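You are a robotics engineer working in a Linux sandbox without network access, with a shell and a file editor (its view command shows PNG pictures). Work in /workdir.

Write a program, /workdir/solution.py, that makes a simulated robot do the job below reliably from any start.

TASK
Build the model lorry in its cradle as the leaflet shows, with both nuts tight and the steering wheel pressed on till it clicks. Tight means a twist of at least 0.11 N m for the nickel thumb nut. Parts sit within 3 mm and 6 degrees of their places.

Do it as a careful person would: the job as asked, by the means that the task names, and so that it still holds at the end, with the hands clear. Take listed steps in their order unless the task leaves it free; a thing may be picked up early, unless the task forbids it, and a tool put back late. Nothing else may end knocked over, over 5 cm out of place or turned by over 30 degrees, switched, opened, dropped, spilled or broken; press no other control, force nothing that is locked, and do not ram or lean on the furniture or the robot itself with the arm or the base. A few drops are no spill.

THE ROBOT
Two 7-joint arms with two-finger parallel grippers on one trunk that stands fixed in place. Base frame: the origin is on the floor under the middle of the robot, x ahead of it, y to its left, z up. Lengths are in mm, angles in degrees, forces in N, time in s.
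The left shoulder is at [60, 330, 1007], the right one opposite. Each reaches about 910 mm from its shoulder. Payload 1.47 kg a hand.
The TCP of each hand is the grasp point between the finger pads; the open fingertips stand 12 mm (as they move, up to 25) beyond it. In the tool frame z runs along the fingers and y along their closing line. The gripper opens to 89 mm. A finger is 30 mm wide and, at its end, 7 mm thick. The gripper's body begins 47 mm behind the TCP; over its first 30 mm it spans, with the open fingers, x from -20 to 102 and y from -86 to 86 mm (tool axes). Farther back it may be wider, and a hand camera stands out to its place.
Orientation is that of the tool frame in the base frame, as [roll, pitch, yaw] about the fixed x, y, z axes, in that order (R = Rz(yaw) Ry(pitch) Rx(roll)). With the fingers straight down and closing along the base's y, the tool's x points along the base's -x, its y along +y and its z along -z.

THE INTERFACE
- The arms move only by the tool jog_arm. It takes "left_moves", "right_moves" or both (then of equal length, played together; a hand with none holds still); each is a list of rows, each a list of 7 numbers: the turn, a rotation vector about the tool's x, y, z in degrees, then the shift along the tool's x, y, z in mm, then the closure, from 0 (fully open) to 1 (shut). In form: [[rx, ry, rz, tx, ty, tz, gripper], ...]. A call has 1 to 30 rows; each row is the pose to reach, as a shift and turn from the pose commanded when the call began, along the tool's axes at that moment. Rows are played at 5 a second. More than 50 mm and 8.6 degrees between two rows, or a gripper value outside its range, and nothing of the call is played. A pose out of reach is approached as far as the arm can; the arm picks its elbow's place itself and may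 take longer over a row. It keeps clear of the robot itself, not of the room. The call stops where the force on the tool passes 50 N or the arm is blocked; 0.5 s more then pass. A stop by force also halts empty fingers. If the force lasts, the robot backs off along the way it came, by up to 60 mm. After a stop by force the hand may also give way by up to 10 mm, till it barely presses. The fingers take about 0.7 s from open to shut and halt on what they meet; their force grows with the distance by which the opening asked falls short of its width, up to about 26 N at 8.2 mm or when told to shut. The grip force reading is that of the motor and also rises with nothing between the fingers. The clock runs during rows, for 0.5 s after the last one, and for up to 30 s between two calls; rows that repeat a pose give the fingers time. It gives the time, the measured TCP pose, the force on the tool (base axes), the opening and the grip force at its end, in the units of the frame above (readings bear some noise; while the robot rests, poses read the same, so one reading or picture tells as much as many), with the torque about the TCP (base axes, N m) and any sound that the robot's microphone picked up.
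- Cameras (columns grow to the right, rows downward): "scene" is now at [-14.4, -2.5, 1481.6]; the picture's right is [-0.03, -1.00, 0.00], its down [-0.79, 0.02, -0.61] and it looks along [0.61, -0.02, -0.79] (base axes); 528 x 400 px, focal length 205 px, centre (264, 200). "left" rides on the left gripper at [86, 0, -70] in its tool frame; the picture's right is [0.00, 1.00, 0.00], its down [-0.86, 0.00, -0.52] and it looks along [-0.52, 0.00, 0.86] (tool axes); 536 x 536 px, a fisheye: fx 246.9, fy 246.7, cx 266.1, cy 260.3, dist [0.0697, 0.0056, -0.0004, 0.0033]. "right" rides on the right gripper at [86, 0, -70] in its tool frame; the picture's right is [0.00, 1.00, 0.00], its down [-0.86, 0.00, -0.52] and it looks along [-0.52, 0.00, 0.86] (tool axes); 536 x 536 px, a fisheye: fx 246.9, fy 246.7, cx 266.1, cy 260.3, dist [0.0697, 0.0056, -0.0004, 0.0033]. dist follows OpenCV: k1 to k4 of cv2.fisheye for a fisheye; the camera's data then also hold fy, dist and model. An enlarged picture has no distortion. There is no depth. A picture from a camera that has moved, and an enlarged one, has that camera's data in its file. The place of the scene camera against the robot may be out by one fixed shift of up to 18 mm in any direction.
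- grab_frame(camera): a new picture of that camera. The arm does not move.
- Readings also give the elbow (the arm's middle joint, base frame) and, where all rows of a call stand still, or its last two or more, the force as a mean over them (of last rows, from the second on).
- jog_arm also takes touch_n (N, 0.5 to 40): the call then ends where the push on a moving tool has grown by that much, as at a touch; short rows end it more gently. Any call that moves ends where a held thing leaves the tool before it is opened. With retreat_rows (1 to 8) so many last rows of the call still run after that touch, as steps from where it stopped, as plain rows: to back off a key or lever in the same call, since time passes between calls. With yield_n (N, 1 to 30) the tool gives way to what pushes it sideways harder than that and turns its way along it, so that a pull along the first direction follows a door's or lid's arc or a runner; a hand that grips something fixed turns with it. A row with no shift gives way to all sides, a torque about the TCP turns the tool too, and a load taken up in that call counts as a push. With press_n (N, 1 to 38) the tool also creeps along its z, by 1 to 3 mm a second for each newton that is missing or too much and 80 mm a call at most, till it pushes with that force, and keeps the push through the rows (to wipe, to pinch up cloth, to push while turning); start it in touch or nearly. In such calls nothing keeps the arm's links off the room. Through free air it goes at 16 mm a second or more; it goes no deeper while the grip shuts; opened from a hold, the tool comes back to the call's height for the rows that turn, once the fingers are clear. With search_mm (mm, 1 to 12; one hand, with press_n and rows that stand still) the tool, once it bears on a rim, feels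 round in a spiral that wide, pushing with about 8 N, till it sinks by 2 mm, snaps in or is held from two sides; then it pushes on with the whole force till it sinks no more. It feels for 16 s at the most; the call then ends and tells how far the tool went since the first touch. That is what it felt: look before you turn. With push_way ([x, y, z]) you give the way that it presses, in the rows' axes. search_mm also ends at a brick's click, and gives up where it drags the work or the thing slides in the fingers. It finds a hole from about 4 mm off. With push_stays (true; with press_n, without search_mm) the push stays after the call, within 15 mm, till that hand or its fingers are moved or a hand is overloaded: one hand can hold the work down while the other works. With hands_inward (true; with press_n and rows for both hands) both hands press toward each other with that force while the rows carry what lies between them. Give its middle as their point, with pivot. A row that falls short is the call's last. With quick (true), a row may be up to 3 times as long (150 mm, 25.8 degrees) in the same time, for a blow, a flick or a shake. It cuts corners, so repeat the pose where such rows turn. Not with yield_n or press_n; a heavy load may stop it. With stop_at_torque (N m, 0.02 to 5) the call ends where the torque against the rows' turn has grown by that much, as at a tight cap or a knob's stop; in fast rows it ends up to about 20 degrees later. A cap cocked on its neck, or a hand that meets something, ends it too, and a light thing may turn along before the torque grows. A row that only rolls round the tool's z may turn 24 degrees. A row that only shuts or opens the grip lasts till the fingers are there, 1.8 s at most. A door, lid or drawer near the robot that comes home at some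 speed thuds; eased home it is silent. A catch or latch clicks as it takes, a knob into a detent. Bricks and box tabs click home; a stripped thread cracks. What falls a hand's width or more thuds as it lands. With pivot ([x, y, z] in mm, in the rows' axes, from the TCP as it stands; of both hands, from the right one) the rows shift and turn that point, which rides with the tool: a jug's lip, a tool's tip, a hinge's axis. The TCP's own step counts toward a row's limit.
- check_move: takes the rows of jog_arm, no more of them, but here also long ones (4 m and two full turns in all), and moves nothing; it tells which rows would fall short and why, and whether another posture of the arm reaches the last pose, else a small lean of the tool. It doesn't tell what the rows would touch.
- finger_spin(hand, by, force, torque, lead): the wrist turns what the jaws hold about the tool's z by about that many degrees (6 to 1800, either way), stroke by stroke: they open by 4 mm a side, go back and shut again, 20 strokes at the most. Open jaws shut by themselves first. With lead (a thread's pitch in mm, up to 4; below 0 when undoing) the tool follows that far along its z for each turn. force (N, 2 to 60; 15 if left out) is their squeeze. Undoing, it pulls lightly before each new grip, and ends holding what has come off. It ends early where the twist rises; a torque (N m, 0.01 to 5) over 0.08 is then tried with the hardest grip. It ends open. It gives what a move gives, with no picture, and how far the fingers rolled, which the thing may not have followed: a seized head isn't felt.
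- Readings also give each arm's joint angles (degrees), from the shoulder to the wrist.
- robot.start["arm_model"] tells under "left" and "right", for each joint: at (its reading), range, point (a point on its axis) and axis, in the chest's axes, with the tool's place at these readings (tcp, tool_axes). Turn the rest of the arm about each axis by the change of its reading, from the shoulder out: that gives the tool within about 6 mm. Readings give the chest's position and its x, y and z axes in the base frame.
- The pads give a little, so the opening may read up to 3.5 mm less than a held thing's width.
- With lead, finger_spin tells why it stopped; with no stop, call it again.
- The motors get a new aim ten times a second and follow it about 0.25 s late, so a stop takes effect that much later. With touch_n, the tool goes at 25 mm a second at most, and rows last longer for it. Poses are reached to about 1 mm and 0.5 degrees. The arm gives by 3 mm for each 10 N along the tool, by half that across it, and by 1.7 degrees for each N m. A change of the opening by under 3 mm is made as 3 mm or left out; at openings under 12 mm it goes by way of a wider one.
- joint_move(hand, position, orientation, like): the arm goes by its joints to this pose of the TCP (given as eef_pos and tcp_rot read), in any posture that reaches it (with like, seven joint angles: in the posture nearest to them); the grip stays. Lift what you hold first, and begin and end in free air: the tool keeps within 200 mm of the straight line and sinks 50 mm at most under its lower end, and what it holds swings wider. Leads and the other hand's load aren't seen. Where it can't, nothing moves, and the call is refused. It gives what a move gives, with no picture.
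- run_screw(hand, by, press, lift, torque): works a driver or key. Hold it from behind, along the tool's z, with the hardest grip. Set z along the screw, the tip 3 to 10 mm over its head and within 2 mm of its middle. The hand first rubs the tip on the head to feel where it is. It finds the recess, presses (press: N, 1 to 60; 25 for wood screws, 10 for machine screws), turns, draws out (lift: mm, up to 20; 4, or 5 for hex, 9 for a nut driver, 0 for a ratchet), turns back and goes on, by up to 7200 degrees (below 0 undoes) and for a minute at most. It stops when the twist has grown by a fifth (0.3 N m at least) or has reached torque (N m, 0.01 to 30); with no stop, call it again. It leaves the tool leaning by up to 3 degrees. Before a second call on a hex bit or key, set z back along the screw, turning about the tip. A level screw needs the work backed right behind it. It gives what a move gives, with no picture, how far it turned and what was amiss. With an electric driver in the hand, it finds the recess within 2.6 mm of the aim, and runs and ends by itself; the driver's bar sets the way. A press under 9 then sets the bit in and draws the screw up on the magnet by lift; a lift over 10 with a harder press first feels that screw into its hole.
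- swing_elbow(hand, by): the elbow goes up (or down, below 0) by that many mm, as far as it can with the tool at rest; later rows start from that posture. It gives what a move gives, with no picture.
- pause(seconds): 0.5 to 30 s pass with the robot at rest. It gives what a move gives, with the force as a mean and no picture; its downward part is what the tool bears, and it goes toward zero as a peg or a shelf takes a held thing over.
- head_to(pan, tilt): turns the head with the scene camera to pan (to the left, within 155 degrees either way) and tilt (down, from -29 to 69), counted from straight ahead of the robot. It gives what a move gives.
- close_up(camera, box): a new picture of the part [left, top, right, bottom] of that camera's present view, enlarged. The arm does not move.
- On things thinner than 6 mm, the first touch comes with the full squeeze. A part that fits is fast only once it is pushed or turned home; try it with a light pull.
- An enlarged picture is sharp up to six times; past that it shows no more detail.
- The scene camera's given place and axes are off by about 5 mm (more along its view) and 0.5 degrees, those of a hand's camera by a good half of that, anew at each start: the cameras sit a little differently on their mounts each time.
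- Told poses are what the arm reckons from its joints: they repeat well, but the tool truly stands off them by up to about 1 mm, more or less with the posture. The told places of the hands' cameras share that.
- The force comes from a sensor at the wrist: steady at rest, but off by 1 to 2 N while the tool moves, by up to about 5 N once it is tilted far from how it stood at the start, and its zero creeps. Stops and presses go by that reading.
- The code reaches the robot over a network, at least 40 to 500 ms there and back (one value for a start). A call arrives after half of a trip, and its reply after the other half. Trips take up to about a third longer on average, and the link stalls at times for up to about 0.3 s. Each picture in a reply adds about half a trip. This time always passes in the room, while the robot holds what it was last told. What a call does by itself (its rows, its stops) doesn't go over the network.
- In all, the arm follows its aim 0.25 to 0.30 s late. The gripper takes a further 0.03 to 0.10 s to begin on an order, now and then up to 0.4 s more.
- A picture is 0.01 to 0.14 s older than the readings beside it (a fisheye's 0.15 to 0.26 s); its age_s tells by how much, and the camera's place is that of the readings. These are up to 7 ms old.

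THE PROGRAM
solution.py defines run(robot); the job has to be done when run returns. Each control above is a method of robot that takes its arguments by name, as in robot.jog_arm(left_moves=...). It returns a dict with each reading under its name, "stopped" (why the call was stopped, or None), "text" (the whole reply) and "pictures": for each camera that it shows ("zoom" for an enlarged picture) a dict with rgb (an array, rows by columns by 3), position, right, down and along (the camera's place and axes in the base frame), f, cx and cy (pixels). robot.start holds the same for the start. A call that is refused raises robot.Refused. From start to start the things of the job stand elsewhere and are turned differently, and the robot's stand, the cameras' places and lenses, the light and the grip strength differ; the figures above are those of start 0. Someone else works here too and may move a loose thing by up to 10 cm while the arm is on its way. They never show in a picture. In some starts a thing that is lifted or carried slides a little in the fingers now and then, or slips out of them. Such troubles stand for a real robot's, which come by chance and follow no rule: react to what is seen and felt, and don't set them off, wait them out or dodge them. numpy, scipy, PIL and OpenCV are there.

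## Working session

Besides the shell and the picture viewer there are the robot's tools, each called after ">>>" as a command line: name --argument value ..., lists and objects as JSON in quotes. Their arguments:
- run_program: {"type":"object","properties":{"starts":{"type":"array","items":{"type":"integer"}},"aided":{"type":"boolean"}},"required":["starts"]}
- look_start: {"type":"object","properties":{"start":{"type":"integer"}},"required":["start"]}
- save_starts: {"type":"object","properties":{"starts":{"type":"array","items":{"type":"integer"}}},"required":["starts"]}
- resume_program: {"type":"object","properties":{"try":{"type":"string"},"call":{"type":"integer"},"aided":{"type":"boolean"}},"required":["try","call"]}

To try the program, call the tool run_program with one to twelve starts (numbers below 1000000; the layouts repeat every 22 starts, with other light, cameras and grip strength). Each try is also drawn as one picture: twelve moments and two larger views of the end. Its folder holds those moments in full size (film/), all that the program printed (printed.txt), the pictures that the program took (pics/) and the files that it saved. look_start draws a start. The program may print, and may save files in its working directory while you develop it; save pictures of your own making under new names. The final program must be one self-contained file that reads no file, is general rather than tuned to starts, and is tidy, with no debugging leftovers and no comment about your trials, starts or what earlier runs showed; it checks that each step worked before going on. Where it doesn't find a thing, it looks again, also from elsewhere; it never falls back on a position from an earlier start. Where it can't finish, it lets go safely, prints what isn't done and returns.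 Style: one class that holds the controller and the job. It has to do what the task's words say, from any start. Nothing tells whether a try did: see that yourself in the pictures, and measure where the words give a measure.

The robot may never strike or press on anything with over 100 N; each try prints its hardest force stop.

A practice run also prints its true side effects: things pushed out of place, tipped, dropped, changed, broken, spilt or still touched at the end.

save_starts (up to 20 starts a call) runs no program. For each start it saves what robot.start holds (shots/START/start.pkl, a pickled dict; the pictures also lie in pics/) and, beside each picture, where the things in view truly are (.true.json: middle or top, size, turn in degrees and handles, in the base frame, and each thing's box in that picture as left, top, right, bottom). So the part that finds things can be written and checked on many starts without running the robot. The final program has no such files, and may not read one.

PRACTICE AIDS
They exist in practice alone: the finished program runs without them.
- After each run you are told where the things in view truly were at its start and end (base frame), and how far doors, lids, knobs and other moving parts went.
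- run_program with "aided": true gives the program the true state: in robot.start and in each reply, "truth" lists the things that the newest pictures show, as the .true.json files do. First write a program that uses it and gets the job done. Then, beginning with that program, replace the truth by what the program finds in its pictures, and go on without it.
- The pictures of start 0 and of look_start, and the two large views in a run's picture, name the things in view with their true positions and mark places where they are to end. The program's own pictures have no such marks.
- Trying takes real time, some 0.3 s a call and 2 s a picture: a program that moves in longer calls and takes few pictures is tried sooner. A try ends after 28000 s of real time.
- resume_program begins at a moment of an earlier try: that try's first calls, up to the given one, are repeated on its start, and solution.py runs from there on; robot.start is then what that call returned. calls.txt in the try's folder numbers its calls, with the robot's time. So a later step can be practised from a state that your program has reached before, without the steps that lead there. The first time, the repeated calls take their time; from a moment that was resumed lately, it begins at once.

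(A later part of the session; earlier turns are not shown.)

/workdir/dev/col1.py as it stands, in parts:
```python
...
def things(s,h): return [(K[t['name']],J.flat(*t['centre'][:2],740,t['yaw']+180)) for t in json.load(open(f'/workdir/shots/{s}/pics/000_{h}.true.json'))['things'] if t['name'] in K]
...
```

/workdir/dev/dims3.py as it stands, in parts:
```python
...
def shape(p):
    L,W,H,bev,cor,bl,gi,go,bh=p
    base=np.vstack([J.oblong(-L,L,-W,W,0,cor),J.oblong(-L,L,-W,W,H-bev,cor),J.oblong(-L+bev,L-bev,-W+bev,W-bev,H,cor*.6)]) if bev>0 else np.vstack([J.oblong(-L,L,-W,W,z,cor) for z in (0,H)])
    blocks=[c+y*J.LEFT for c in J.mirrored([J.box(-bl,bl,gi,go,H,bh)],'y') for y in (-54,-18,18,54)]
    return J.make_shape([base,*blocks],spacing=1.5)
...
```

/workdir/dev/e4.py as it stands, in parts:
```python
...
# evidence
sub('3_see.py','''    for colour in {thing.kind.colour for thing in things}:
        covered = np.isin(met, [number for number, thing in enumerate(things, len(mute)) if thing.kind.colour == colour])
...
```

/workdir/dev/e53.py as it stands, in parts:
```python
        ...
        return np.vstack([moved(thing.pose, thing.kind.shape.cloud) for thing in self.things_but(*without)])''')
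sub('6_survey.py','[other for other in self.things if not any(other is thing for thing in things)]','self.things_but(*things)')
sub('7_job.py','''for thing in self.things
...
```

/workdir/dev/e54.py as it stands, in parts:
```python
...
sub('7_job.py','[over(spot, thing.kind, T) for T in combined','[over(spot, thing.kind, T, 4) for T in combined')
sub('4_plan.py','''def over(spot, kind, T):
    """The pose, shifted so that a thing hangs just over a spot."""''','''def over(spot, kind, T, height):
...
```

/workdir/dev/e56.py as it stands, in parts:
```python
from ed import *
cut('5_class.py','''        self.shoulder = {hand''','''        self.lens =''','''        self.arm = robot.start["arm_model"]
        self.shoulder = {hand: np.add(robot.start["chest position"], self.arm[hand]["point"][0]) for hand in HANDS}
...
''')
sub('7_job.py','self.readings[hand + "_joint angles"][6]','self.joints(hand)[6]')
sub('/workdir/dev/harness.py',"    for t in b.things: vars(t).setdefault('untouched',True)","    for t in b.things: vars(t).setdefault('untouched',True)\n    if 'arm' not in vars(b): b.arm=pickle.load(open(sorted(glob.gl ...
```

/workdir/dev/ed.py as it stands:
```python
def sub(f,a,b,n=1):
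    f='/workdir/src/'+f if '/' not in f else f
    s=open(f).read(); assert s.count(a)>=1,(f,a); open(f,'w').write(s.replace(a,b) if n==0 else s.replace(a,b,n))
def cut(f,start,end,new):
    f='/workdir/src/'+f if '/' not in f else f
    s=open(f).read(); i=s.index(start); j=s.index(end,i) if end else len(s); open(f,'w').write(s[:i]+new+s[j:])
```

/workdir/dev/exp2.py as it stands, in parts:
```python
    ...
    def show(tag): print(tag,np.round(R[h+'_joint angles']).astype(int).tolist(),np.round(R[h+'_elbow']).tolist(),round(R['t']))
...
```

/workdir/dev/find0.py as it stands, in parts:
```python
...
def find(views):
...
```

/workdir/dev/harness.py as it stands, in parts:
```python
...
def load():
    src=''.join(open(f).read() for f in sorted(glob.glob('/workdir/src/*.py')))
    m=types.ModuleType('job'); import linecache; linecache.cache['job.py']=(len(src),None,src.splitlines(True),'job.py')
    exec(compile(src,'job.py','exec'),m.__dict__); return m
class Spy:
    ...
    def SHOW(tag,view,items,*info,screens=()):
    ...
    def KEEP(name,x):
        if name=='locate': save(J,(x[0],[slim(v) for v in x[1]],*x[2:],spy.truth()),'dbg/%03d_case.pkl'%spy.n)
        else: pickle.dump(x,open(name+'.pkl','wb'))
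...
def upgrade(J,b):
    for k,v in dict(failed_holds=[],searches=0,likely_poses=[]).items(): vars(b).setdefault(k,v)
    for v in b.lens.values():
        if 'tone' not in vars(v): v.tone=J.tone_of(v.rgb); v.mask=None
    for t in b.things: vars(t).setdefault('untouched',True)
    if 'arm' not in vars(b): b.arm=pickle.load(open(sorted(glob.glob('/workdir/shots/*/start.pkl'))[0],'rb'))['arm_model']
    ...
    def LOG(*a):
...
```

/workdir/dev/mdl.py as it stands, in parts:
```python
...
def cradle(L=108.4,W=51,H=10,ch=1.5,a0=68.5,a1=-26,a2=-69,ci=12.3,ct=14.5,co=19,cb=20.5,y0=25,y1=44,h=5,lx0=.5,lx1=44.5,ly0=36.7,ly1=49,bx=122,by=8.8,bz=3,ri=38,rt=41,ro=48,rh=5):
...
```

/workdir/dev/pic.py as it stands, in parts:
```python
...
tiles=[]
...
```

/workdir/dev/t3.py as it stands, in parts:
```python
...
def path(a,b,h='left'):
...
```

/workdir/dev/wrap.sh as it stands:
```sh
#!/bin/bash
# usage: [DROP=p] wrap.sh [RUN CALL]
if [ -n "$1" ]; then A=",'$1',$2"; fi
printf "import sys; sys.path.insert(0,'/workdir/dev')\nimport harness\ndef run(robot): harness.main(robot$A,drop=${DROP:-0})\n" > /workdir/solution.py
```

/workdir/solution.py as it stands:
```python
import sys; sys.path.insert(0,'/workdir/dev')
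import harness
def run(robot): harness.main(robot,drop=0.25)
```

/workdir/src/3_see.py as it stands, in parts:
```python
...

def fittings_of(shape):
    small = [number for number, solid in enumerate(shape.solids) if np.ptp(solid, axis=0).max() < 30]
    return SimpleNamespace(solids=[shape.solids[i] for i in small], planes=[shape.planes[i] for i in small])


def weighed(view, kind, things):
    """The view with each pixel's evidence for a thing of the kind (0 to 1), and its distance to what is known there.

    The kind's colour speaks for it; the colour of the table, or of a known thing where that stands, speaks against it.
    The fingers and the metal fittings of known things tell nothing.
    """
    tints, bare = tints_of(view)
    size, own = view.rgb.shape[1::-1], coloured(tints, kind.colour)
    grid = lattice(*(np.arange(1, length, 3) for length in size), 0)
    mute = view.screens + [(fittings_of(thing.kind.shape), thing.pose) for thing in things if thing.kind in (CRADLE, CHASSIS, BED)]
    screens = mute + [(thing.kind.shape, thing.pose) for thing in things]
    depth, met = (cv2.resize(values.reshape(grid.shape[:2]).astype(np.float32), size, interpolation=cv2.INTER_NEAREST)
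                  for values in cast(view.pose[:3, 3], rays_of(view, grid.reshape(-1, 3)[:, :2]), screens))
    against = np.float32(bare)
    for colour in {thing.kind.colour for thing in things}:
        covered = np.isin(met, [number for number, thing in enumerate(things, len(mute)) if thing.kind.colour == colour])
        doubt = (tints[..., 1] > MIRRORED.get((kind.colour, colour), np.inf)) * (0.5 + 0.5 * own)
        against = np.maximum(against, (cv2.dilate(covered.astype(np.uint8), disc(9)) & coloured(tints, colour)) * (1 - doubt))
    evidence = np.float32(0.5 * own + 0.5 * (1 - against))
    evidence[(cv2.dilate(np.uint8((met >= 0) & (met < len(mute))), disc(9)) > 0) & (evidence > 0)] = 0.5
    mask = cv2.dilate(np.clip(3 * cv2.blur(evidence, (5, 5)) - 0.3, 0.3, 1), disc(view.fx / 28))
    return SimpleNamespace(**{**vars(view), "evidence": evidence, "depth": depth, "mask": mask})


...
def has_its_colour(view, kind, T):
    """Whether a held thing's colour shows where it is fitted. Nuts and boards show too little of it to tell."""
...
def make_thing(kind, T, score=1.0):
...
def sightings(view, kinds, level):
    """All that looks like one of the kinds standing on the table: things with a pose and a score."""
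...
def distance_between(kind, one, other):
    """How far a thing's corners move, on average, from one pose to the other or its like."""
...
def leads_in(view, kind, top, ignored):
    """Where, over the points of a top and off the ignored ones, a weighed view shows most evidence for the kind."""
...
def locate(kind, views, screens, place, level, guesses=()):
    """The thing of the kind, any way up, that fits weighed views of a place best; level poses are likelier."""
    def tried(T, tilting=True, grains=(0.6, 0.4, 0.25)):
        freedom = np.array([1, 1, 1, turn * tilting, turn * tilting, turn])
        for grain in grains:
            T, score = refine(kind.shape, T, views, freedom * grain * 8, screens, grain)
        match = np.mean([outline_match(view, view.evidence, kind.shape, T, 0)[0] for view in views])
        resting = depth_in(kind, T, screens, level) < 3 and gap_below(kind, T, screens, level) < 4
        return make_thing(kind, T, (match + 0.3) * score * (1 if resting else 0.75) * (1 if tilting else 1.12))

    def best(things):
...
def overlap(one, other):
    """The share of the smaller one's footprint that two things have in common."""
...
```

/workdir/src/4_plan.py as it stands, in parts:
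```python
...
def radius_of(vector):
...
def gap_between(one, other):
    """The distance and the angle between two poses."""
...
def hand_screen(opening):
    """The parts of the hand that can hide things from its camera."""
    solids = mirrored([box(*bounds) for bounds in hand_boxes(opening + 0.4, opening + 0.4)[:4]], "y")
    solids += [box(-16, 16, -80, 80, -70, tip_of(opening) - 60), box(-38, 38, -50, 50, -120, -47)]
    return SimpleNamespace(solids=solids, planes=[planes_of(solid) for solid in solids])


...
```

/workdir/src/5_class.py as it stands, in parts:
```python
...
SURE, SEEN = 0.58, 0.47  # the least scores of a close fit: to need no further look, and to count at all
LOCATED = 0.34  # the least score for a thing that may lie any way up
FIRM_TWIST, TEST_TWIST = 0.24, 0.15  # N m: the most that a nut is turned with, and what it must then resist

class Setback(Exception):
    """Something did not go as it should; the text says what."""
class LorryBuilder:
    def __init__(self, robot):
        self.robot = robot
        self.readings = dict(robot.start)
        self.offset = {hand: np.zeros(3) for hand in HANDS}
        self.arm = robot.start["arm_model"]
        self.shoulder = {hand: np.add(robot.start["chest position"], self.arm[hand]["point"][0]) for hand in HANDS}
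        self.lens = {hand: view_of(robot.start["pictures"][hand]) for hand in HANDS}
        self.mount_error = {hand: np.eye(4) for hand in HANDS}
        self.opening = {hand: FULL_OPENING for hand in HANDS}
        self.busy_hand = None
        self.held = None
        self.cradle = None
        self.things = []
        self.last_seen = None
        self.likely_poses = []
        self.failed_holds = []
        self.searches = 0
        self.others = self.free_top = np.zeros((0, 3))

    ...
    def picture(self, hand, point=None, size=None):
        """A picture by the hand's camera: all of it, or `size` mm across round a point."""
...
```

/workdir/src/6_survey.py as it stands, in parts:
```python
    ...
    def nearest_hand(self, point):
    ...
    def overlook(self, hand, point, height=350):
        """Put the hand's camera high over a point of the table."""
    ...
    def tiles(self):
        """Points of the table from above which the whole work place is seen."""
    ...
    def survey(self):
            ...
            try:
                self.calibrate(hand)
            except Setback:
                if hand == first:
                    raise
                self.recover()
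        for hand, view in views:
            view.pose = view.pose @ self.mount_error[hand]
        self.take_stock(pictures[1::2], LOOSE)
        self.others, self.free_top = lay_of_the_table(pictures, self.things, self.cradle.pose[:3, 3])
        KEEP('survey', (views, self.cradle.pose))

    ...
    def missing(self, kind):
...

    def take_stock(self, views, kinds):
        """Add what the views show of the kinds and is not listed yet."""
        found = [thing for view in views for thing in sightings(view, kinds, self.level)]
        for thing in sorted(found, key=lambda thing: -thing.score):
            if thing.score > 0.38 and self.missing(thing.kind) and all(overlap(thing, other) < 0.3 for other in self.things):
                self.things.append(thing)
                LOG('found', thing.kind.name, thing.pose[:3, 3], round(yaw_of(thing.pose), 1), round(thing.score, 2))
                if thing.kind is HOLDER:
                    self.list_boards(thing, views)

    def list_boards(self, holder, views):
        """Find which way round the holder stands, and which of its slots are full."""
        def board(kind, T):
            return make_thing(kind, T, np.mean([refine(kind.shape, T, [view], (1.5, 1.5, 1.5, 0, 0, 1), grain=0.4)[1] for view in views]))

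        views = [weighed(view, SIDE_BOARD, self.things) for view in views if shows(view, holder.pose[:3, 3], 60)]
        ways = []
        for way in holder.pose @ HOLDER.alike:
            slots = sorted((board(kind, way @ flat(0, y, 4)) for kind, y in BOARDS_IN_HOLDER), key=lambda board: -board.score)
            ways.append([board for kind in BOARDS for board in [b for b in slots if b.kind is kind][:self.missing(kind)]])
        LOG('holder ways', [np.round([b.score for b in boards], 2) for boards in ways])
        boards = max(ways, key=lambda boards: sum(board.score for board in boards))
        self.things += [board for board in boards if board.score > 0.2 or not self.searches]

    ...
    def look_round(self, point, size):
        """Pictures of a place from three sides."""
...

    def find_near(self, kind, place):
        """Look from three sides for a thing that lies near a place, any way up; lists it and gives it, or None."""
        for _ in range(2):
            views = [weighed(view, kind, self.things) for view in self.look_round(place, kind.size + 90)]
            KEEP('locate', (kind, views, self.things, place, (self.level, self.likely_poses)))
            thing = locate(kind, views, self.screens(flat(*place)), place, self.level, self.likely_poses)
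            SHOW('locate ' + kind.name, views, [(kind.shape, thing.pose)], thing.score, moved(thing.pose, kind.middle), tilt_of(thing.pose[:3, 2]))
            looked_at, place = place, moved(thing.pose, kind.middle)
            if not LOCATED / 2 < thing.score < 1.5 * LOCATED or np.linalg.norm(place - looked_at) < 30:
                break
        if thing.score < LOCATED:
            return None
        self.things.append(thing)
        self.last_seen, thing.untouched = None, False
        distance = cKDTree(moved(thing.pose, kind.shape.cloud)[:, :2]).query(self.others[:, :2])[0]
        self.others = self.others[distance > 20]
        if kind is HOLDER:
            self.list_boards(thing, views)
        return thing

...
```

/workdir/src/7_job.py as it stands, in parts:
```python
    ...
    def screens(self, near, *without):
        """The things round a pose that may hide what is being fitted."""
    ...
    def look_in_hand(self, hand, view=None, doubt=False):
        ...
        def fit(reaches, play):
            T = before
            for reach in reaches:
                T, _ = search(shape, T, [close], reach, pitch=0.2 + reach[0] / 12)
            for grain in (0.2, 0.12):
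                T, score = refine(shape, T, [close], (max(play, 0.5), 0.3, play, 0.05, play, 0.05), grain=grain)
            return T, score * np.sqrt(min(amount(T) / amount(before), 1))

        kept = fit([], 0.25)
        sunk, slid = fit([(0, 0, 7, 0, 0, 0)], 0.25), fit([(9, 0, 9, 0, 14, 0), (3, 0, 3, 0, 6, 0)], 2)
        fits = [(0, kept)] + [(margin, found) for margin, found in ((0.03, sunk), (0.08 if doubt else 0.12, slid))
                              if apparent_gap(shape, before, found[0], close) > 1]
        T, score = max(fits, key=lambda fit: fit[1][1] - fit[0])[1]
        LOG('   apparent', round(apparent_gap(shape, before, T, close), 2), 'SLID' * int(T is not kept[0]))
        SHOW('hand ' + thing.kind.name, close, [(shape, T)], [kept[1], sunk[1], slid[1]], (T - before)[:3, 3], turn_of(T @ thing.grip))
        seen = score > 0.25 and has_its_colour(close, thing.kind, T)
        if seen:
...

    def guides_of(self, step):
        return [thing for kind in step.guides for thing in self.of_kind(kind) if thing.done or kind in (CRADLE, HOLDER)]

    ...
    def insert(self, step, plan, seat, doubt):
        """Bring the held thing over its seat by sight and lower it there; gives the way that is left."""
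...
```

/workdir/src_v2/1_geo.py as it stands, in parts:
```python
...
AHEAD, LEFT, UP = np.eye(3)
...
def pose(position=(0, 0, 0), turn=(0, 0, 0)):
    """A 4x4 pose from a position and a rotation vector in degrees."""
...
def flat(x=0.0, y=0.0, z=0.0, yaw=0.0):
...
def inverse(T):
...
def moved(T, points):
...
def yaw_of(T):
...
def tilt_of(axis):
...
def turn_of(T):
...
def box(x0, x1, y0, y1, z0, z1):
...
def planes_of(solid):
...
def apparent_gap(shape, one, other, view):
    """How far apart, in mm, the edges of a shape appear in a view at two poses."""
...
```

```bash
cd /workdir/dev && python3 - <<'E'
from ed import *
cut('6_survey.py','    def find_near(self',None,'''    def find_near(self, kind, place, guesses):
        """Look from three sides for a thing that lies near a place, any way up; gives the best fit and the views."""
        for _ in range(2):
            views = [weighed(view, kind, self.things) for view in self.look_round(place, kind.size + 90)]
            KEEP('locate', (kind, views, self.things, place, (self.level, guesses)))
            thing = locate(kind, views, self.screens(flat(*place)), place, self.level, guesses)
            SHOW('locate ' + kind.name, views, [(kind.shape, thing.pose)], thing.score, moved(thing.pose, kind.middle), tilt_of(thing.pose[:3, 2]))
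            looked_at, place = place, moved(thing.pose, kind.middle)
            if not LIKELY / 2 < thing.score < CERTAIN or np.linalg.norm(place - looked_at) < 30:
                break
        return thing, views

    def candidates(self, kind):
        """Gives, spot by spot, the fits of a missing thing: where it was last seen, then all over the table."""
        start = self.cradle.pose[:3, 3] if self.last_seen is None else np.r_[self.last_seen[:2], self.level]
        shift, tried = flat(yaw=137 * self.searches)[:3, 0] * 30, []
        for point in [start, *sorted(self.tiles() + shift, key=lambda tile: np.linalg.norm(tile - start))]:
            hand = self.nearest_hand(point)
            self.overlook(hand, point, 260 if point is start else 320)
            view = weighed(self.picture(hand, point, 380), kind, self.things)
            standing = [thing.pose for thing in self.unlisted(sightings(view, {kind} & {*LOOSE}, self.level))][:2]
            leads = [moved(T, kind.middle) for T in standing]
            leads += leads_in(view, kind, self.free_top, self.others[:0 if self.last_seen is None else None])
            SHOW('search ' + kind.name, view, [(kind.shape, T) for T in standing], leads)
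            for lead in leads + [start + 20 * UP] * (point is start and self.last_seen is not None):
                if all(np.linalg.norm(lead - other) > 25 for other in tried):
                    tried.append(lead)
                    yield self.find_near(kind, lead, self.likely_poses + standing)

    def look_for(self, kind):
        """Search for a missing thing and list it. A weak fit ends the search only near where the thing was lost."""
        self.searches += 1
        finds = []
        for thing, views in self.candidates(kind):
            finds.append((thing, views))
            new = all(gap_between(thing.pose, T)[0] > 25 for T in self.weak_finds)
            near = self.last_seen is not None and radius_of(moved(thing.pose, kind.middle) - self.last_seen) < 70
            if thing.score > (LIKELY if new and near else CERTAIN):
                break
        thing, views = max(finds, key=lambda find: find[0].score, default=(None, None))
        self.last_seen = None
        if thing is None or thing.score < LIKELY:
            raise Setback("a %s was not found" % kind.name)
        self.weak_finds += [thing.pose] * int(thing.score < CERTAIN)
        self.things.append(thing)
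        thing.untouched = False
        distance = cKDTree(moved(thing.pose, kind.shape.cloud)[:, :2]).query(self.others[:, :2])[0]
        self.others = self.others[distance > 20]
        if kind is HOLDER:
            self.list_boards(thing, views)
        return thing
''')
cut('6_survey.py','    def take_stock(self','    def list_boards','''    def unlisted(self, found):
        """Of sightings, the clear ones where nothing is listed, the best first."""
        for thing in sorted(found, key=lambda thing: -thing.score):
            if thing.score > 0.38 and self.missing(thing.kind) and all(overlap(thing, other) < 0.3 for other in self.things):
                yield thing

    def take_stock(self, views):
        """List the loose things that the views show."""
        for thing in self.unlisted(thing for view in views for thing in sightings(view, LOOSE, self.level)):
            self.things.append(thing)
            LOG('found', thing.kind.name, thing.pose[:3, 3], round(yaw_of(thing.pose), 1), round(thing.score, 2))
            if thing.kind is HOLDER:
                self.list_boards(thing, views)

''')
sub('6_survey.py','self.take_stock(pictures[1::2], LOOSE)','self.take_stock(pictures[1::2])')
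sub('5_class.py','LOCATED = 0.34  # the least score for a thing that may lie any way up','CERTAIN, LIKELY = 0.5, 0.34  # the same for a thing that may lie any way up')
sub('5_class.py','        self.failed_holds = []\n','        self.failed_holds = []\n        self.weak_finds = []\n')
sub('/workdir/dev/harness.py','dict(failed_holds=[],','dict(weak_finds=[],failed_holds=[],')
sub('3_see.py','''def fittings_of(shape):
    small = [number for number, solid in enumerate(shape.solids) if np.ptp(solid, axis=0).max() < 30]
    return SimpleNamespace(solids=[shape.solids[i] for i in small], planes=[shape.planes[i] for i in small])
''','''def fittings_of(kind):
    """The small parts of a thing that are not of its colour."""
    small = [solid for solid in kind.shape.solids if np.ptp(solid, axis=0).max() < 30]
    return screen_of(small + [box(0, 44, 37, 49, 9, 10.5)] * (kind is CRADLE))
''')
sub('3_see.py','fittings_of(thing.kind.shape)','fittings_of(thing.kind)')
sub('3_see.py','''        return make_thing(kind, T, (match + 0.3) * score * (1 if resting else 0.75) * (1 if tilting else 1.12))
''','''        known = any(shape is kind.shape and distance_between(kind, T, frame) < 6 for shape, frame in screens)
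        return make_thing(kind, T, 0 if known else (match + 0.3) * score * (1 if resting else 0.75) * (1 if tilting else 1.12))
''')
sub('4_plan.py','    return SimpleNamespace(solids=solids, planes=[planes_of(solid) for solid in solids])','    return screen_of(solids)')
E
grep -n "def planes_of" -A8 ../src/1_geo.py; grep -n "planes_of\|planes=" ../src/*.py; grep -n LOCATED ../src/*.py; wc -l loc_before.txt
```

```text
133:def planes_of(solid):
134-    equations = ConvexHull(solid).equations
135-    return equations[np.unique(equations.round(4), axis=0, return_index=True)[1]]
136-
137-
138-def skin_of(solid, faces, spacing=3.5):
139-    """Points of a lattice that lie just inside the surface of a convex solid."""
140-    ticks = [np.linspace(low, high, int((high - low) / spacing) + 2) for low, high in zip(solid.min(0), solid.max(0))]
141-    points = np.stack(np.meshgrid(*ticks), -1).reshape(-1, 3)
../src/1_geo.py:133:def planes_of(solid):
../src/1_geo.py:173:    planes = [planes_of(solid) for solid in solids]
../src/1_geo.py:182:        solids=solids, planes=planes, corners=np.vstack(solids), points=points[keep],
../src/1_geo.py:192:                            planes=[faces @ inverse(T) for shape, T in members for faces in shape.planes],
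132 loc_before.txt
```

```bash
cd /workdir/dev && python3 - <<'E'
from ed import *
sub('1_geo.py','''def skin_of(solid''','''def screen_of(solids):
    """As much of a shape as it takes to tell what it hides."""
    return SimpleNamespace(solids=solids, planes=[planes_of(solid) for solid in solids])


def skin_of(solid''')
E
sleep 540; wc -l loc_before.txt
```

```text
306 loc_before.txt
```

```bash
cat /tmp/bash_jobs.1000/a4da34857c5d/stdout | cut -c1-900
```

```text
306 loc_before.txt
chassis TRUE [0.51, 0.62, 0.63, 0.76, 0.78, 0.79, 0.8, 0.8, 0.81, 0.81, 0.81, 0.81, 0.82, 0.82, 0.82, 0.83, 1.02] FALSE []
radiator TRUE [0.68, 0.8, 0.85, 0.85, 1.01, 1.03, 1.06, 1.06, 1.06, 1.13] FALSE [(0.26, 217), (0.26, 223)]
wheel set TRUE [0.55, 0.63, 0.73, 0.75, 0.77, 0.77, 0.78, 0.81, 0.81, 0.86] FALSE []
nut TRUE [0.43, 0.45, 0.67, 0.7, 0.73, 0.75] FALSE [(0.27, 158), (0.27, 146), (0.28, 156), (0.32, 256), (0.32, 255), (0.32, 256), (0.33, 265), (0.33, 256), (0.52, None), (0.58, None), (0.58, None), (0.6, None), (0.66, None), (0.67, None), (0.68, None), (0.71, None), (0.71, None), (0.72, None), (0.74, None), (0.74, None), (0.77, None)]
steering wheel TRUE [0.65, 0.91, 0.92, 0.92, 0.93, 0.94, 0.94, 0.95, 0.95, 0.96, 0.96, 0.97] FALSE []
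load bed TRUE [0.75, 0.75, 0.77, 0.85, 0.96, 0.96] FALSE []
end board TRUE [0.6, 0.63, 0.63, 0.65, 0.65, 0.65, 0.66, 0.68, 0.68, 0.69, 0.7, 0.7, 0.72, 0.75, 0.75, 0.76, 0.76, 0.77, 0.79, 0.83, 0.83, 0.84, 0.86, 0.93, 1.02, 1.05, 1.06, 1.07, 1.07, 1.08, 1.09, 1.1, 1.1, 1.1, 1.11, 1.11, 1.11, 1.12, 1.15, 1.16, 1.17, 1.2] FALSE [(0.26, 211)]
side board TRUE [0.38, 0.4, 0.42, 0.43, 0.43, 0.57, 0.58, 0.61, 0.63, 0.65, 0.67, 0.73, 0.73, 0.81, 0.82, 0.84, 0.84, 0.84, 0.85, 0.85, 0.86, 0.86, 0.87, 0.88, 0.89, 0.9, 0.93, 0.94, 1.02, 1.04, 1.08, 1.08, 1.09, 1.1, 1.1, 1.12, 1.13, 1.14, 1.14, 1.14, 1.15, 1.17] FALSE [(0.27, 307)]
seat TRUE [0.81, 0.97, 1.11, 1.14] FALSE []
bonnet TRUE [0.85, 0.94, 0.95, 0.97, 0.98, 1.01, 1.03, 1.03, 1.03, 1.06, 1.07, 1.07, 1.08, 1.09, 1.09, 1.1, 1.1] FALSE []
cab TRUE [0.89, 0.9, 0.99] FALSE []
board holder TRUE [] FALSE [(0.61, None), (0.68, None), (0.71, None)]
roof TRUE [0.97] FALSE []
```

```bash
cd /workdir && ls runs/057_start119/state_2*; dev/wrap.sh 057_start119 239; python3 -c "
import sys; sys.path.insert(0,'dev'); import harness; harness.load()"
```

```text
runs/057_start119/state_228.pkl
runs/057_start119/state_239.pkl
```

>>> resume_program --try "057_start119" --call 239 --aided true

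```text
start 119: the program ran to its end; ended at 483 s after 3 calls; force stops 0; side effects: none; picture: runs/058_start119/film.png
truly, at the start (base frame, mm): wheel set middle [329.0, -51.0, 759.0], turned -93.0 degrees; wheel set middle [264.0, -189.0, 759.0], turned 4.0 degrees; wheel set middle [529.0, -299.0, 759.0], turned -94.0 degrees; lorry chassis middle [307.0, -411.0, 767.0], turned 45.0 degrees; brass radiator middle [306.0, -251.0, 757.0], turned 96.0 degrees; teal bonnet middle [373.0, -152.0, 755.0], turned -87.0 degrees; red seat middle [508.0, -174.0, 753.0], turned 113.0 degrees; cream cab middle [584.0, -104.0, 769.0], turned 130.0 degrees; teal cab roof middle [517.0, -378.0, 747.0], turned 174.0 degrees; load bed middle [287.0, -608.0, 753.0], turned 53.0 degrees; side board middle [415.0, -573.0, 758.0], turned -90.0 degrees; side board middle [451.0, -573.0, 758.0], turned -90.0 degrees; end board middle [487.0, -573.0, 758.0], turned -90.0 degrees; end board middle [523.0, -573.0, 758.0], turned -90.0 degrees; steering wheel middle [548.0, -482.0, 744.0], turned -124.0 degrees; nickel thumb nut middle [573.0, -676.0, 745.0], turned 71.0 degrees
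truly, at the end (base frame, mm): wheel set middle [433.0, -380.0, 769.0], turned -90.0 degrees; wheel set middle [432.0, -423.0, 769.0], turned -90.0 degrees; wheel set middle [432.0, -286.0, 769.0], turned -90.0 degrees; lorry chassis middle [432.0, -354.0, 789.0], turned -90.0 degrees; brass radiator middle [306.0, -251.0, 757.0], turned 96.0 degrees; teal bonnet middle [373.0, -152.0, 755.0], turned -87.0 degrees; red seat middle [508.0, -174.0, 753.0], turned 113.0 degrees; cream cab middle [584.0, -104.0, 769.0], turned 130.0 degrees; teal cab roof middle [517.0, -378.0, 747.0], turned 174.0 degrees; load bed middle [432.0, -402.0, 798.0], turned -90.0 degrees; side board middle [415.0, -573.0, 758.0], turned -90.0 degrees; side board middle [451.0, -573.0, 758.0], turned -90.0 degrees; end board middle [487.0, -573.0, 758.0], turned -90.0 degrees; end board middle [523.0, -573.0, 758.0], turned -90.0 degrees; steering wheel middle [548.0, -482.0, 744.0], turned -124.0 degrees; nickel thumb nut middle [632.0, -676.0, 745.0], turned 64.0 degrees
EXC TypeError("unhashable type: 'types.SimpleNamespace'")
```

```bash
cd /workdir/dev && python3 - <<'E'
from ed import *
sub('6_survey.py','sightings(view, {kind} & {*LOOSE}, self.level)','sightings(view, [kind] * (kind not in BOARDS), self.level)')
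E
cat > /workdir/dev/short.py <<'E'
E
rm short.py
```

```text
(no output)
```

>>> resume_program --try "057_start119" --call 239 --aided true

```text
start 119: the program ran to its end; ended at 1166 s after 354 calls; force stops 0; side effects: none; picture: runs/059_start119/film.png
truly, at the start (base frame, mm): wheel set middle [329.0, -51.0, 759.0], turned -93.0 degrees; wheel set middle [264.0, -189.0, 759.0], turned 4.0 degrees; wheel set middle [529.0, -299.0, 759.0], turned -94.0 degrees; lorry chassis middle [307.0, -411.0, 767.0], turned 45.0 degrees; brass radiator middle [306.0, -251.0, 757.0], turned 96.0 degrees; teal bonnet middle [373.0, -152.0, 755.0], turned -87.0 degrees; red seat middle [508.0, -174.0, 753.0], turned 113.0 degrees; cream cab middle [584.0, -104.0, 769.0], turned 130.0 degrees; teal cab roof middle [517.0, -378.0, 747.0], turned 174.0 degrees; load bed middle [287.0, -608.0, 753.0], turned 53.0 degrees; side board middle [415.0, -573.0, 758.0], turned -90.0 degrees; side board middle [451.0, -573.0, 758.0], turned -90.0 degrees; end board middle [487.0, -573.0, 758.0], turned -90.0 degrees; end board middle [523.0, -573.0, 758.0], turned -90.0 degrees; steering wheel middle [548.0, -482.0, 744.0], turned -124.0 degrees; nickel thumb nut middle [573.0, -676.0, 745.0], turned 71.0 degrees
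truly, at the end (base frame, mm): wheel set middle [433.0, -380.0, 769.0], turned -90.0 degrees; wheel set middle [432.0, -423.0, 769.0], turned -90.0 degrees; wheel set middle [432.0, -286.0, 769.0], turned -90.0 degrees; lorry chassis middle [433.0, -354.0, 789.0], turned -90.0 degrees; brass radiator middle [432.0, -259.0, 802.0], turned 90.0 degrees; teal bonnet middle [432.0, -284.0, 800.0], turned 90.0 degrees; red seat middle [432.0, -334.0, 798.0], turned -90.0 degrees; cream cab middle [432.0, -324.0, 808.0], turned -90.0 degrees; teal cab roof middle [433.0, -325.0, 838.0], turned -90.0 degrees; load bed middle [433.0, -401.0, 798.0], turned -90.0 degrees; side board middle [459.0, -401.0, 809.0], turned -90.0 degrees; side board middle [407.0, -401.0, 809.0], turned -90.0 degrees; end board middle [433.0, -349.0, 809.0], turned 0.0 degrees; end board middle [432.0, -453.0, 809.0], turned -180.0 degrees; steering wheel middle [432.0, -316.0, 812.0], turned 41.0 degrees; nickel thumb nut middle [433.0, -428.0, 800.0], turned 99.0 degrees
The lorry is built.
```

```bash
cd /workdir && python3 dev/ev.py 059_start119 | grep -v "sits\|apparent" | cut -c1-190 | head -14; python3 dev/ev.py 057_start115 300 680 | grep -v "sits\|apparent" | cut -c1-190 | awk '/INJECT/{p=1} p' | head -70
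```

```text
241 search nut [[632.64, -677.26, 744.41], [632.1, -677.29, 749.72], [713.82, -812.45, 748.55], [700.14, -796.79, 748.77]]
250 locate nut 0.7 [631.54 -676.82 744.41] 0.0
253 placed load bed [0.58 0.58 0.58 0.58]
253 plan nut None (+17)
253 drag right [-38.97 22.5 0] 8.206715699049683 ([628.46, -668.07, 749.41], 0, 40)
261 search nut [[631.6, -676.74, 744.41], [764.44, -816.88, 748.56], [749.64, -841.42, 748.45], [734.85, -866.0, 748.31]]
270 locate nut 0.69 [630.88 -676.13 744.41] 0.0
273 placed load bed [0.6 0.6 0.6 0.6]
273 plan nut (right, c15.6 w19, tip, [-8.8, 0, 13.18], [-6.63, 40, -0], [-104.82, 39.96, 0.17], goal 0 room 2.7) 
276 refit nut [0.7 0.7 0.7] [0.92 -0.81 0.05] 0.0
276 plan nut (right, c16.3 w19, tip, [9.69, -0, -5.23], [-6.63, 40, -0], [45.36, 40.1, -0.12], goal 0 room 2.1) 
282 grasp [-0.21 -0.44 0.08]
292 down -0.2
294 placed nut [0.76 0.77 0.77 0.71]
377 INJECT end board height 48.0 w 0.0
378 SETBACK the end board slipped out of the fingers
381 search end board []
390 locate end board 0.69 [528.58 -556.94 756.9] 0.0
390 plan end board (right, c2.7 w1, tip, [0, 0, 21], [-71.55, -0, -0], [0.43, -0, 0], goal 0 room 14.1) (+1)
393 refit end board [0.78 0.78 0.78] [-2.5 0.6 -0.05] 0.14
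393 plan end board (right, c2.4 w1, tip, [0, 0, 21], [-71.41, -0, -0], [0.43, -0, 0], goal 0 room 14.1) 
399 grasp [-0.66 0.17 -0.65]
407 down -0.5
409 placed end board [0.68 0.68 0.62 0.57]
412 placed end board [0.64 0.64 0.65 0.62]
412 plan end board (right, c2.7 w1, tip, [0, 0, 21], [-71.77, -0, 0], [0.36, -0, 0], goal 0 room 13.5) 
415 refit end board [0.79 0.79 0.79] [-0.46 0.41 0] -0.04
415 plan end board (right, c2.4 w1, tip, [0, 0, 21], [-71.81, -0, 0], [0.36, -0, 0], goal 0 room 13.5) 
421 grasp [-0.12 0.6 0.05]
430 down -0.1
432 placed end board [0.7 0.69 0.64 0.61]
435 placed end board [0.67 0.68 0.68 0.67]
435 plan side board (right, c2.0 w1, tip, [-0, 0, 9], [-71.55, -0, -0], [-89.66, -0, 0], goal 0 room 12.1) (+1)
438 refit side board [0.79 0.79 0.79] [-2.68 0.54 -0.24] 0.19
438 plan side board (right, c1.8 w1, tip, [-0, 0, 9], [-71.36, 0, 0], [-89.66, -0, 0], goal 0 room 12.1) 
444 grasp [-0.43 0.72 -0.23]
457 down -0.0
459 placed side board [0.66 0.67 0.65 0.65]
462 placed side board [0.62 0.62 0.62 0.63]
462 plan side board (right, c1.9 w1, tip, [-0, 0, 8], [-71.55, -0, -0], [-89.53, -0, 0], goal 0 room 13.1) 
465 refit side board [0.77 0.77 0.77] [-2.85 0.28 -0.25] 0.12
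465 plan side board (right, c1.8 w1, tip, [-0, 0, 8], [-71.43, 0, 0], [-89.53, -0, 0], goal 0 room 13.1) 
471 grasp [0.6 0.17 -0.01]
511 down 5.0
547 down 4.3
583 down 3.6
585 placed side board [0.66 0.74 0.68 0.67]
588 placed side board [0.44 0.5 0.43 0.43]
591 placed side board [0.29 0.42 0.39 0.38]
591 SETBACK the side board is not home
595 search side board []
604 locate side board 0.2 [393.08 -401.82 784.54] 5.65
607 search side board [[357.88, -400.8, 749.43]]
616 locate side board 1.02 [356.09 -400.7 739.92] 90.0
619 placed end board [0.63 0.63 0.59 0.56]
622 placed end board [0.64 0.64 0.65 0.66]
625 placed end board [0.72 0.71 0.67 0.63]
628 placed end board [0.7 0.7 0.7 0.7]
631 placed side board [0.68 0.68 0.68 0.63]
631 plan side board None (+13)
631 drag right [-43.47 -11.65 0] 1.8074839834608047 ([351.7, -401.29, 740.82], 90, 0)
639 search side board [[326.99, -409.36, 749.3], [455.92, -293.94, 792.11]]
648 locate side board 1.09 [324.09 -409.61 739.92] 90.0
651 placed end board [0.64 0.64 0.48 0.48]
654 placed end board [0.64 0.64 0.64 0.64]
657 placed end board [0.72 0.72 0.67 0.64]
660 placed end board [0.7 0.7 0.7 0.7]
663 placed side board [0.69 0.69 0.69 0.65]
663 plan side board (right, c20.4 w28, tip, [-8.66, 5.45, 14], [-86.16, -20, 0], [18.45, 70, 0], goal 0 room 2.3) (+2)
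666 refit side board [0.99 0.99 0.99] [-0.28 0.6 0.08] -0.05
666 plan side board (right, c20.2 w28, tip, [-8.66, 5.45, 14], [-86.21, -20, 0], [18.45, 70, 0], goal 0 room 2.6) 
672 grasp [-0.61 0.77 -0.32]
```

```bash
cd /workdir && awk '/^471 /{p=1} /^592 /{p=0} p' runs/057_start115/log.txt | grep -v "^[0-9]* [0-9]*/" | cut -c1-130 | awk '!/^step/ || ++n<14' | head -70; ls runs/057_start115/dbg | awk -F_ '$1>=471 && $1<=593' | grep jpg | tr '\n' ' '
```

```text
grasp [ 0.6   0.17 -0.01] [-0.   -0.2   0.23] 2.1
   truth in hand [ 0.54 -0.39 29.8 ] tilt 0
   apparent 0.43 
   hand side board [0.34 0.32 0.33] [-0.01  0.43  0.  ] [-0.   -0.    0.01]
   lorry 0.55 [-0.04  0.12  0.42] [ 0.    0.01 -0.11]
error [  0.85 -45.64] [ 0.06  0.11 -0.63]
   truth in hand [ 1.26 -0.5  30.4 ] tilt 0
   apparent 1.06 SLID
   hand side board [0.28 0.36 0.32] [-0.12  0.87 -5.02] [-0.   -0.02 -0.04]
   lorry 0.54 [-0.01  0.07  0.22] [-0.03  0.01  0.03]
error [0.99 0.62] [ 0.06  0.1  -0.15]
   truth in hand [ 1.09 -0.32 30.28] tilt 0
   apparent 0.03 
   hand side board [0.37 0.4  0.42] [0.06 0.03 0.02] [ 0.01 -0.01 -0.03]
   lorry 0.54 [-0.04  0.03 -0.14] [-0.04  0.    0.03]
error [ 0.17 -0.21] [ 0.12  0.07 -0.1 ]
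hover [ 0.07 -0.31] [ 0.17  0.11 -0.14]
step 7.2 -0.1 [0.01 0.01]
step 5.9 -0.3 [ 0.02 -0.02]
step 5.0 -0.3 [0.04 0.01]
step 4.9 2.2 [0.02 0.02]
step 4.8 5.0 [0.03 0.07]
side (0, -1) 4.8
step 5.0 2.5 [-0.02  0.04]
step 4.9 5.2 [0.01 0.04]
side (1, 0) 4.9
step 4.8 1.4 [0.02 0.04]
step 4.8 3.1 [0.   0.07]
side (-1, 0) 4.8
step 4.8 2.3 [0.01 0.08]
step 4.7 4.0 [0.02 0.06]
side (1, -1) 4.7
step 4.8 2.5 [0.02 0.07]
step 4.8 4.8 [0.02 0.1 ]
side (-1, -1) 4.8
side (0, 1) 4.8
down 5.0 [0.53 0.71 5.32]
   truth in hand [ 1.56 -0.55 31.78] tilt 0
   apparent 1.07 SLID
   hand side board [0.32 0.34 0.43] [-8.81  0.33 11.8 ] [ -0.02 -18.93  -0.01]
   lorry 0.56 [-0.03  0.83 -0.34] [0.01 0.01 0.08]
error [  0.24 -45.43] [-18.89  -0.04  -0.1 ]
   truth in hand [ 1.75 -0.29 29.48] tilt 19
   apparent 0.29 
   hand side board [0.33 0.35 0.34] [ 0.12 -0.29  0.07] [ 0.01  0.02 -0.03]
   lorry 0.52 [-0.02 -0.16 -0.34] [0.   0.01 0.03]
error [ 1.22 -0.31] [ 0.07 -0.15  0.16]
hover [-0.48  0.59] [ 0.16 -0.2   0.19]
side (0, 1) 4.4
side (-1, 1) 4.2
side (-1, 0) 4.3
side (0, 2) 4.2
side (-1, 2) 4.2
side (1, 1) 4.3
down 4.3 [1.18 1.51 4.6 ]
   truth in hand [ 1.18 -0.22 30.58] tilt 19
   apparent 0.1 
   hand side board [0.45 0.47 0.45] [ 0.04 -0.1   0.01] [-0.01 -0.   -0.01]
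   lorry 0.61 [ 0.59 -0.19  0.31] [-0.    0.01 -0.14]
error [ -0.26 -44.9 ] [ 0.07 -0.17  0.01]
   truth in hand [ 1.82 -0.94 30.27] tilt 19
   apparent 0.11 
   hand side board [0.34 0.33 0.34] [0.16 0.11 0.06] [ 0.    0.03 -0.02]
   lorry 0.52 [-0.03  0.18 -0.09] [-0.01  0.01 -0.05]
error [ 0.71 -0.25] [ 0.1  -0.16 -0.07]
hover [-0.49  0.35] [ 0.19 -0.21 -0.13]
side (-1, 0) 4.0
side (0, 1) 3.8
side (-1, 1) 3.9
side (0, -1) 4.0
474_hand_side_board.jpg 474_lorry.jpg 477_hand_side_board.jpg 477_lorry.jpg 479_hand_side_board.jpg 479_lorry.jpg 515_hand_side_board.jpg 515_lorry.jpg 518_hand_side_board.jpg 518_lorry.jpg 551_hand_side_board.jpg 551_lorry.jpg 554_hand_side_board.jpg 554_lorry.jpg 586_lorry.jpg 586_placed_side_board.jpg 589_lorry.jpg 589_placed_side_board.jpg 592_lorry.jpg 592_placed_side_board.jpg 
```

```bash
cd /workdir && python3 dev/pic.py 0.85 057_start115:474:hand 057_start115:477:hand 057_start115:515:hand
```

```text
(no output)
```

View /workdir/m1.png

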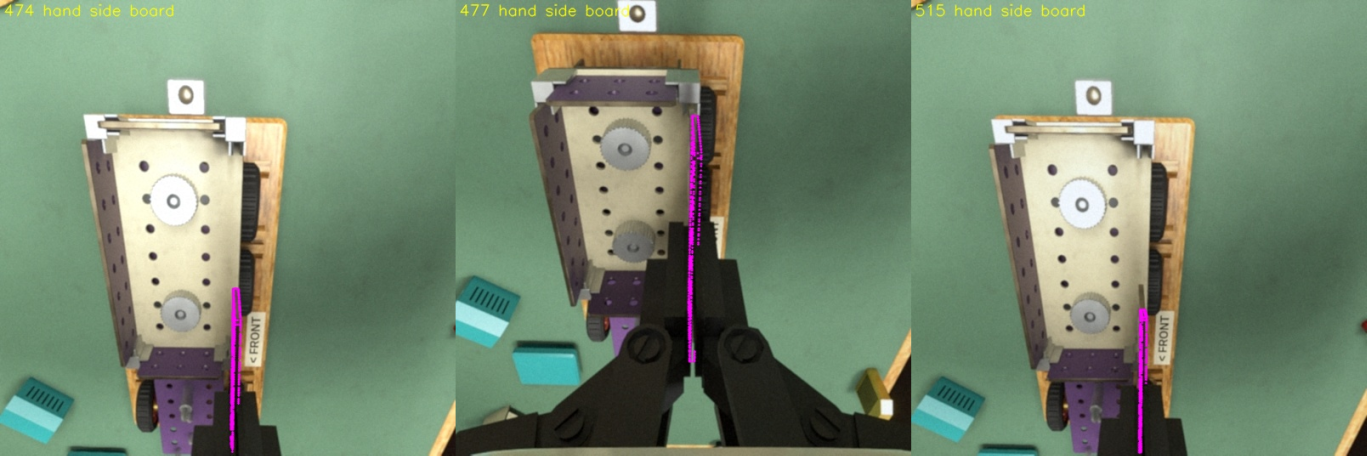

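```bash
cd /workdir/dev && python3 - <<'E'
from ed import *
cut('7_job.py','''        kept = fit([], 0.25)''','''    def guides_of''','''        edge_on = thing.kind in BOARDS and thing.width < 3  # only the jaws' width tells much of it then
        T, score = fit([], 0.25)
        best = score
        LOG('   kept', round(score, 2))
        for margin, reaches, play in () if edge_on else SLIDES:
            other, other_score = fit(reaches, play)
            merit = other_score - margin * (0.7 if doubt else 1)
            if merit > best and apparent_gap(shape, before, other, close) > 1:
                T, score, best = other, other_score, merit
                LOG('   apparent', round(apparent_gap(shape, before, T, close), 2), 'SLID')
        SHOW('hand ' + thing.kind.name, close, [(shape, T)], [score], (T - before)[:3, 3], turn_of(T @ thing.grip))
        seen = score > 0.25 and has_its_colour(close, thing.kind, T)
        if seen:
            thing.grip, thing.pose = inverse(T), view.tool @ T
        return seen or edge_on

''')
sub('5_class.py','''FIRM_TWIST,''','''SLIDES = ((0.03, [(0, 0, 7, 0, 0, 0)], 0.25),  # how much better a slide must fit, how far it is sought, and its play
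          (0.12, [(9, 0, 9, 0, 14, 0), (3, 0, 3, 0, 6, 0)], 2))
FIRM_TWIST,''')
E
cd ..; DROP=0.3 dev/wrap.sh
```

```text
(no output)
```

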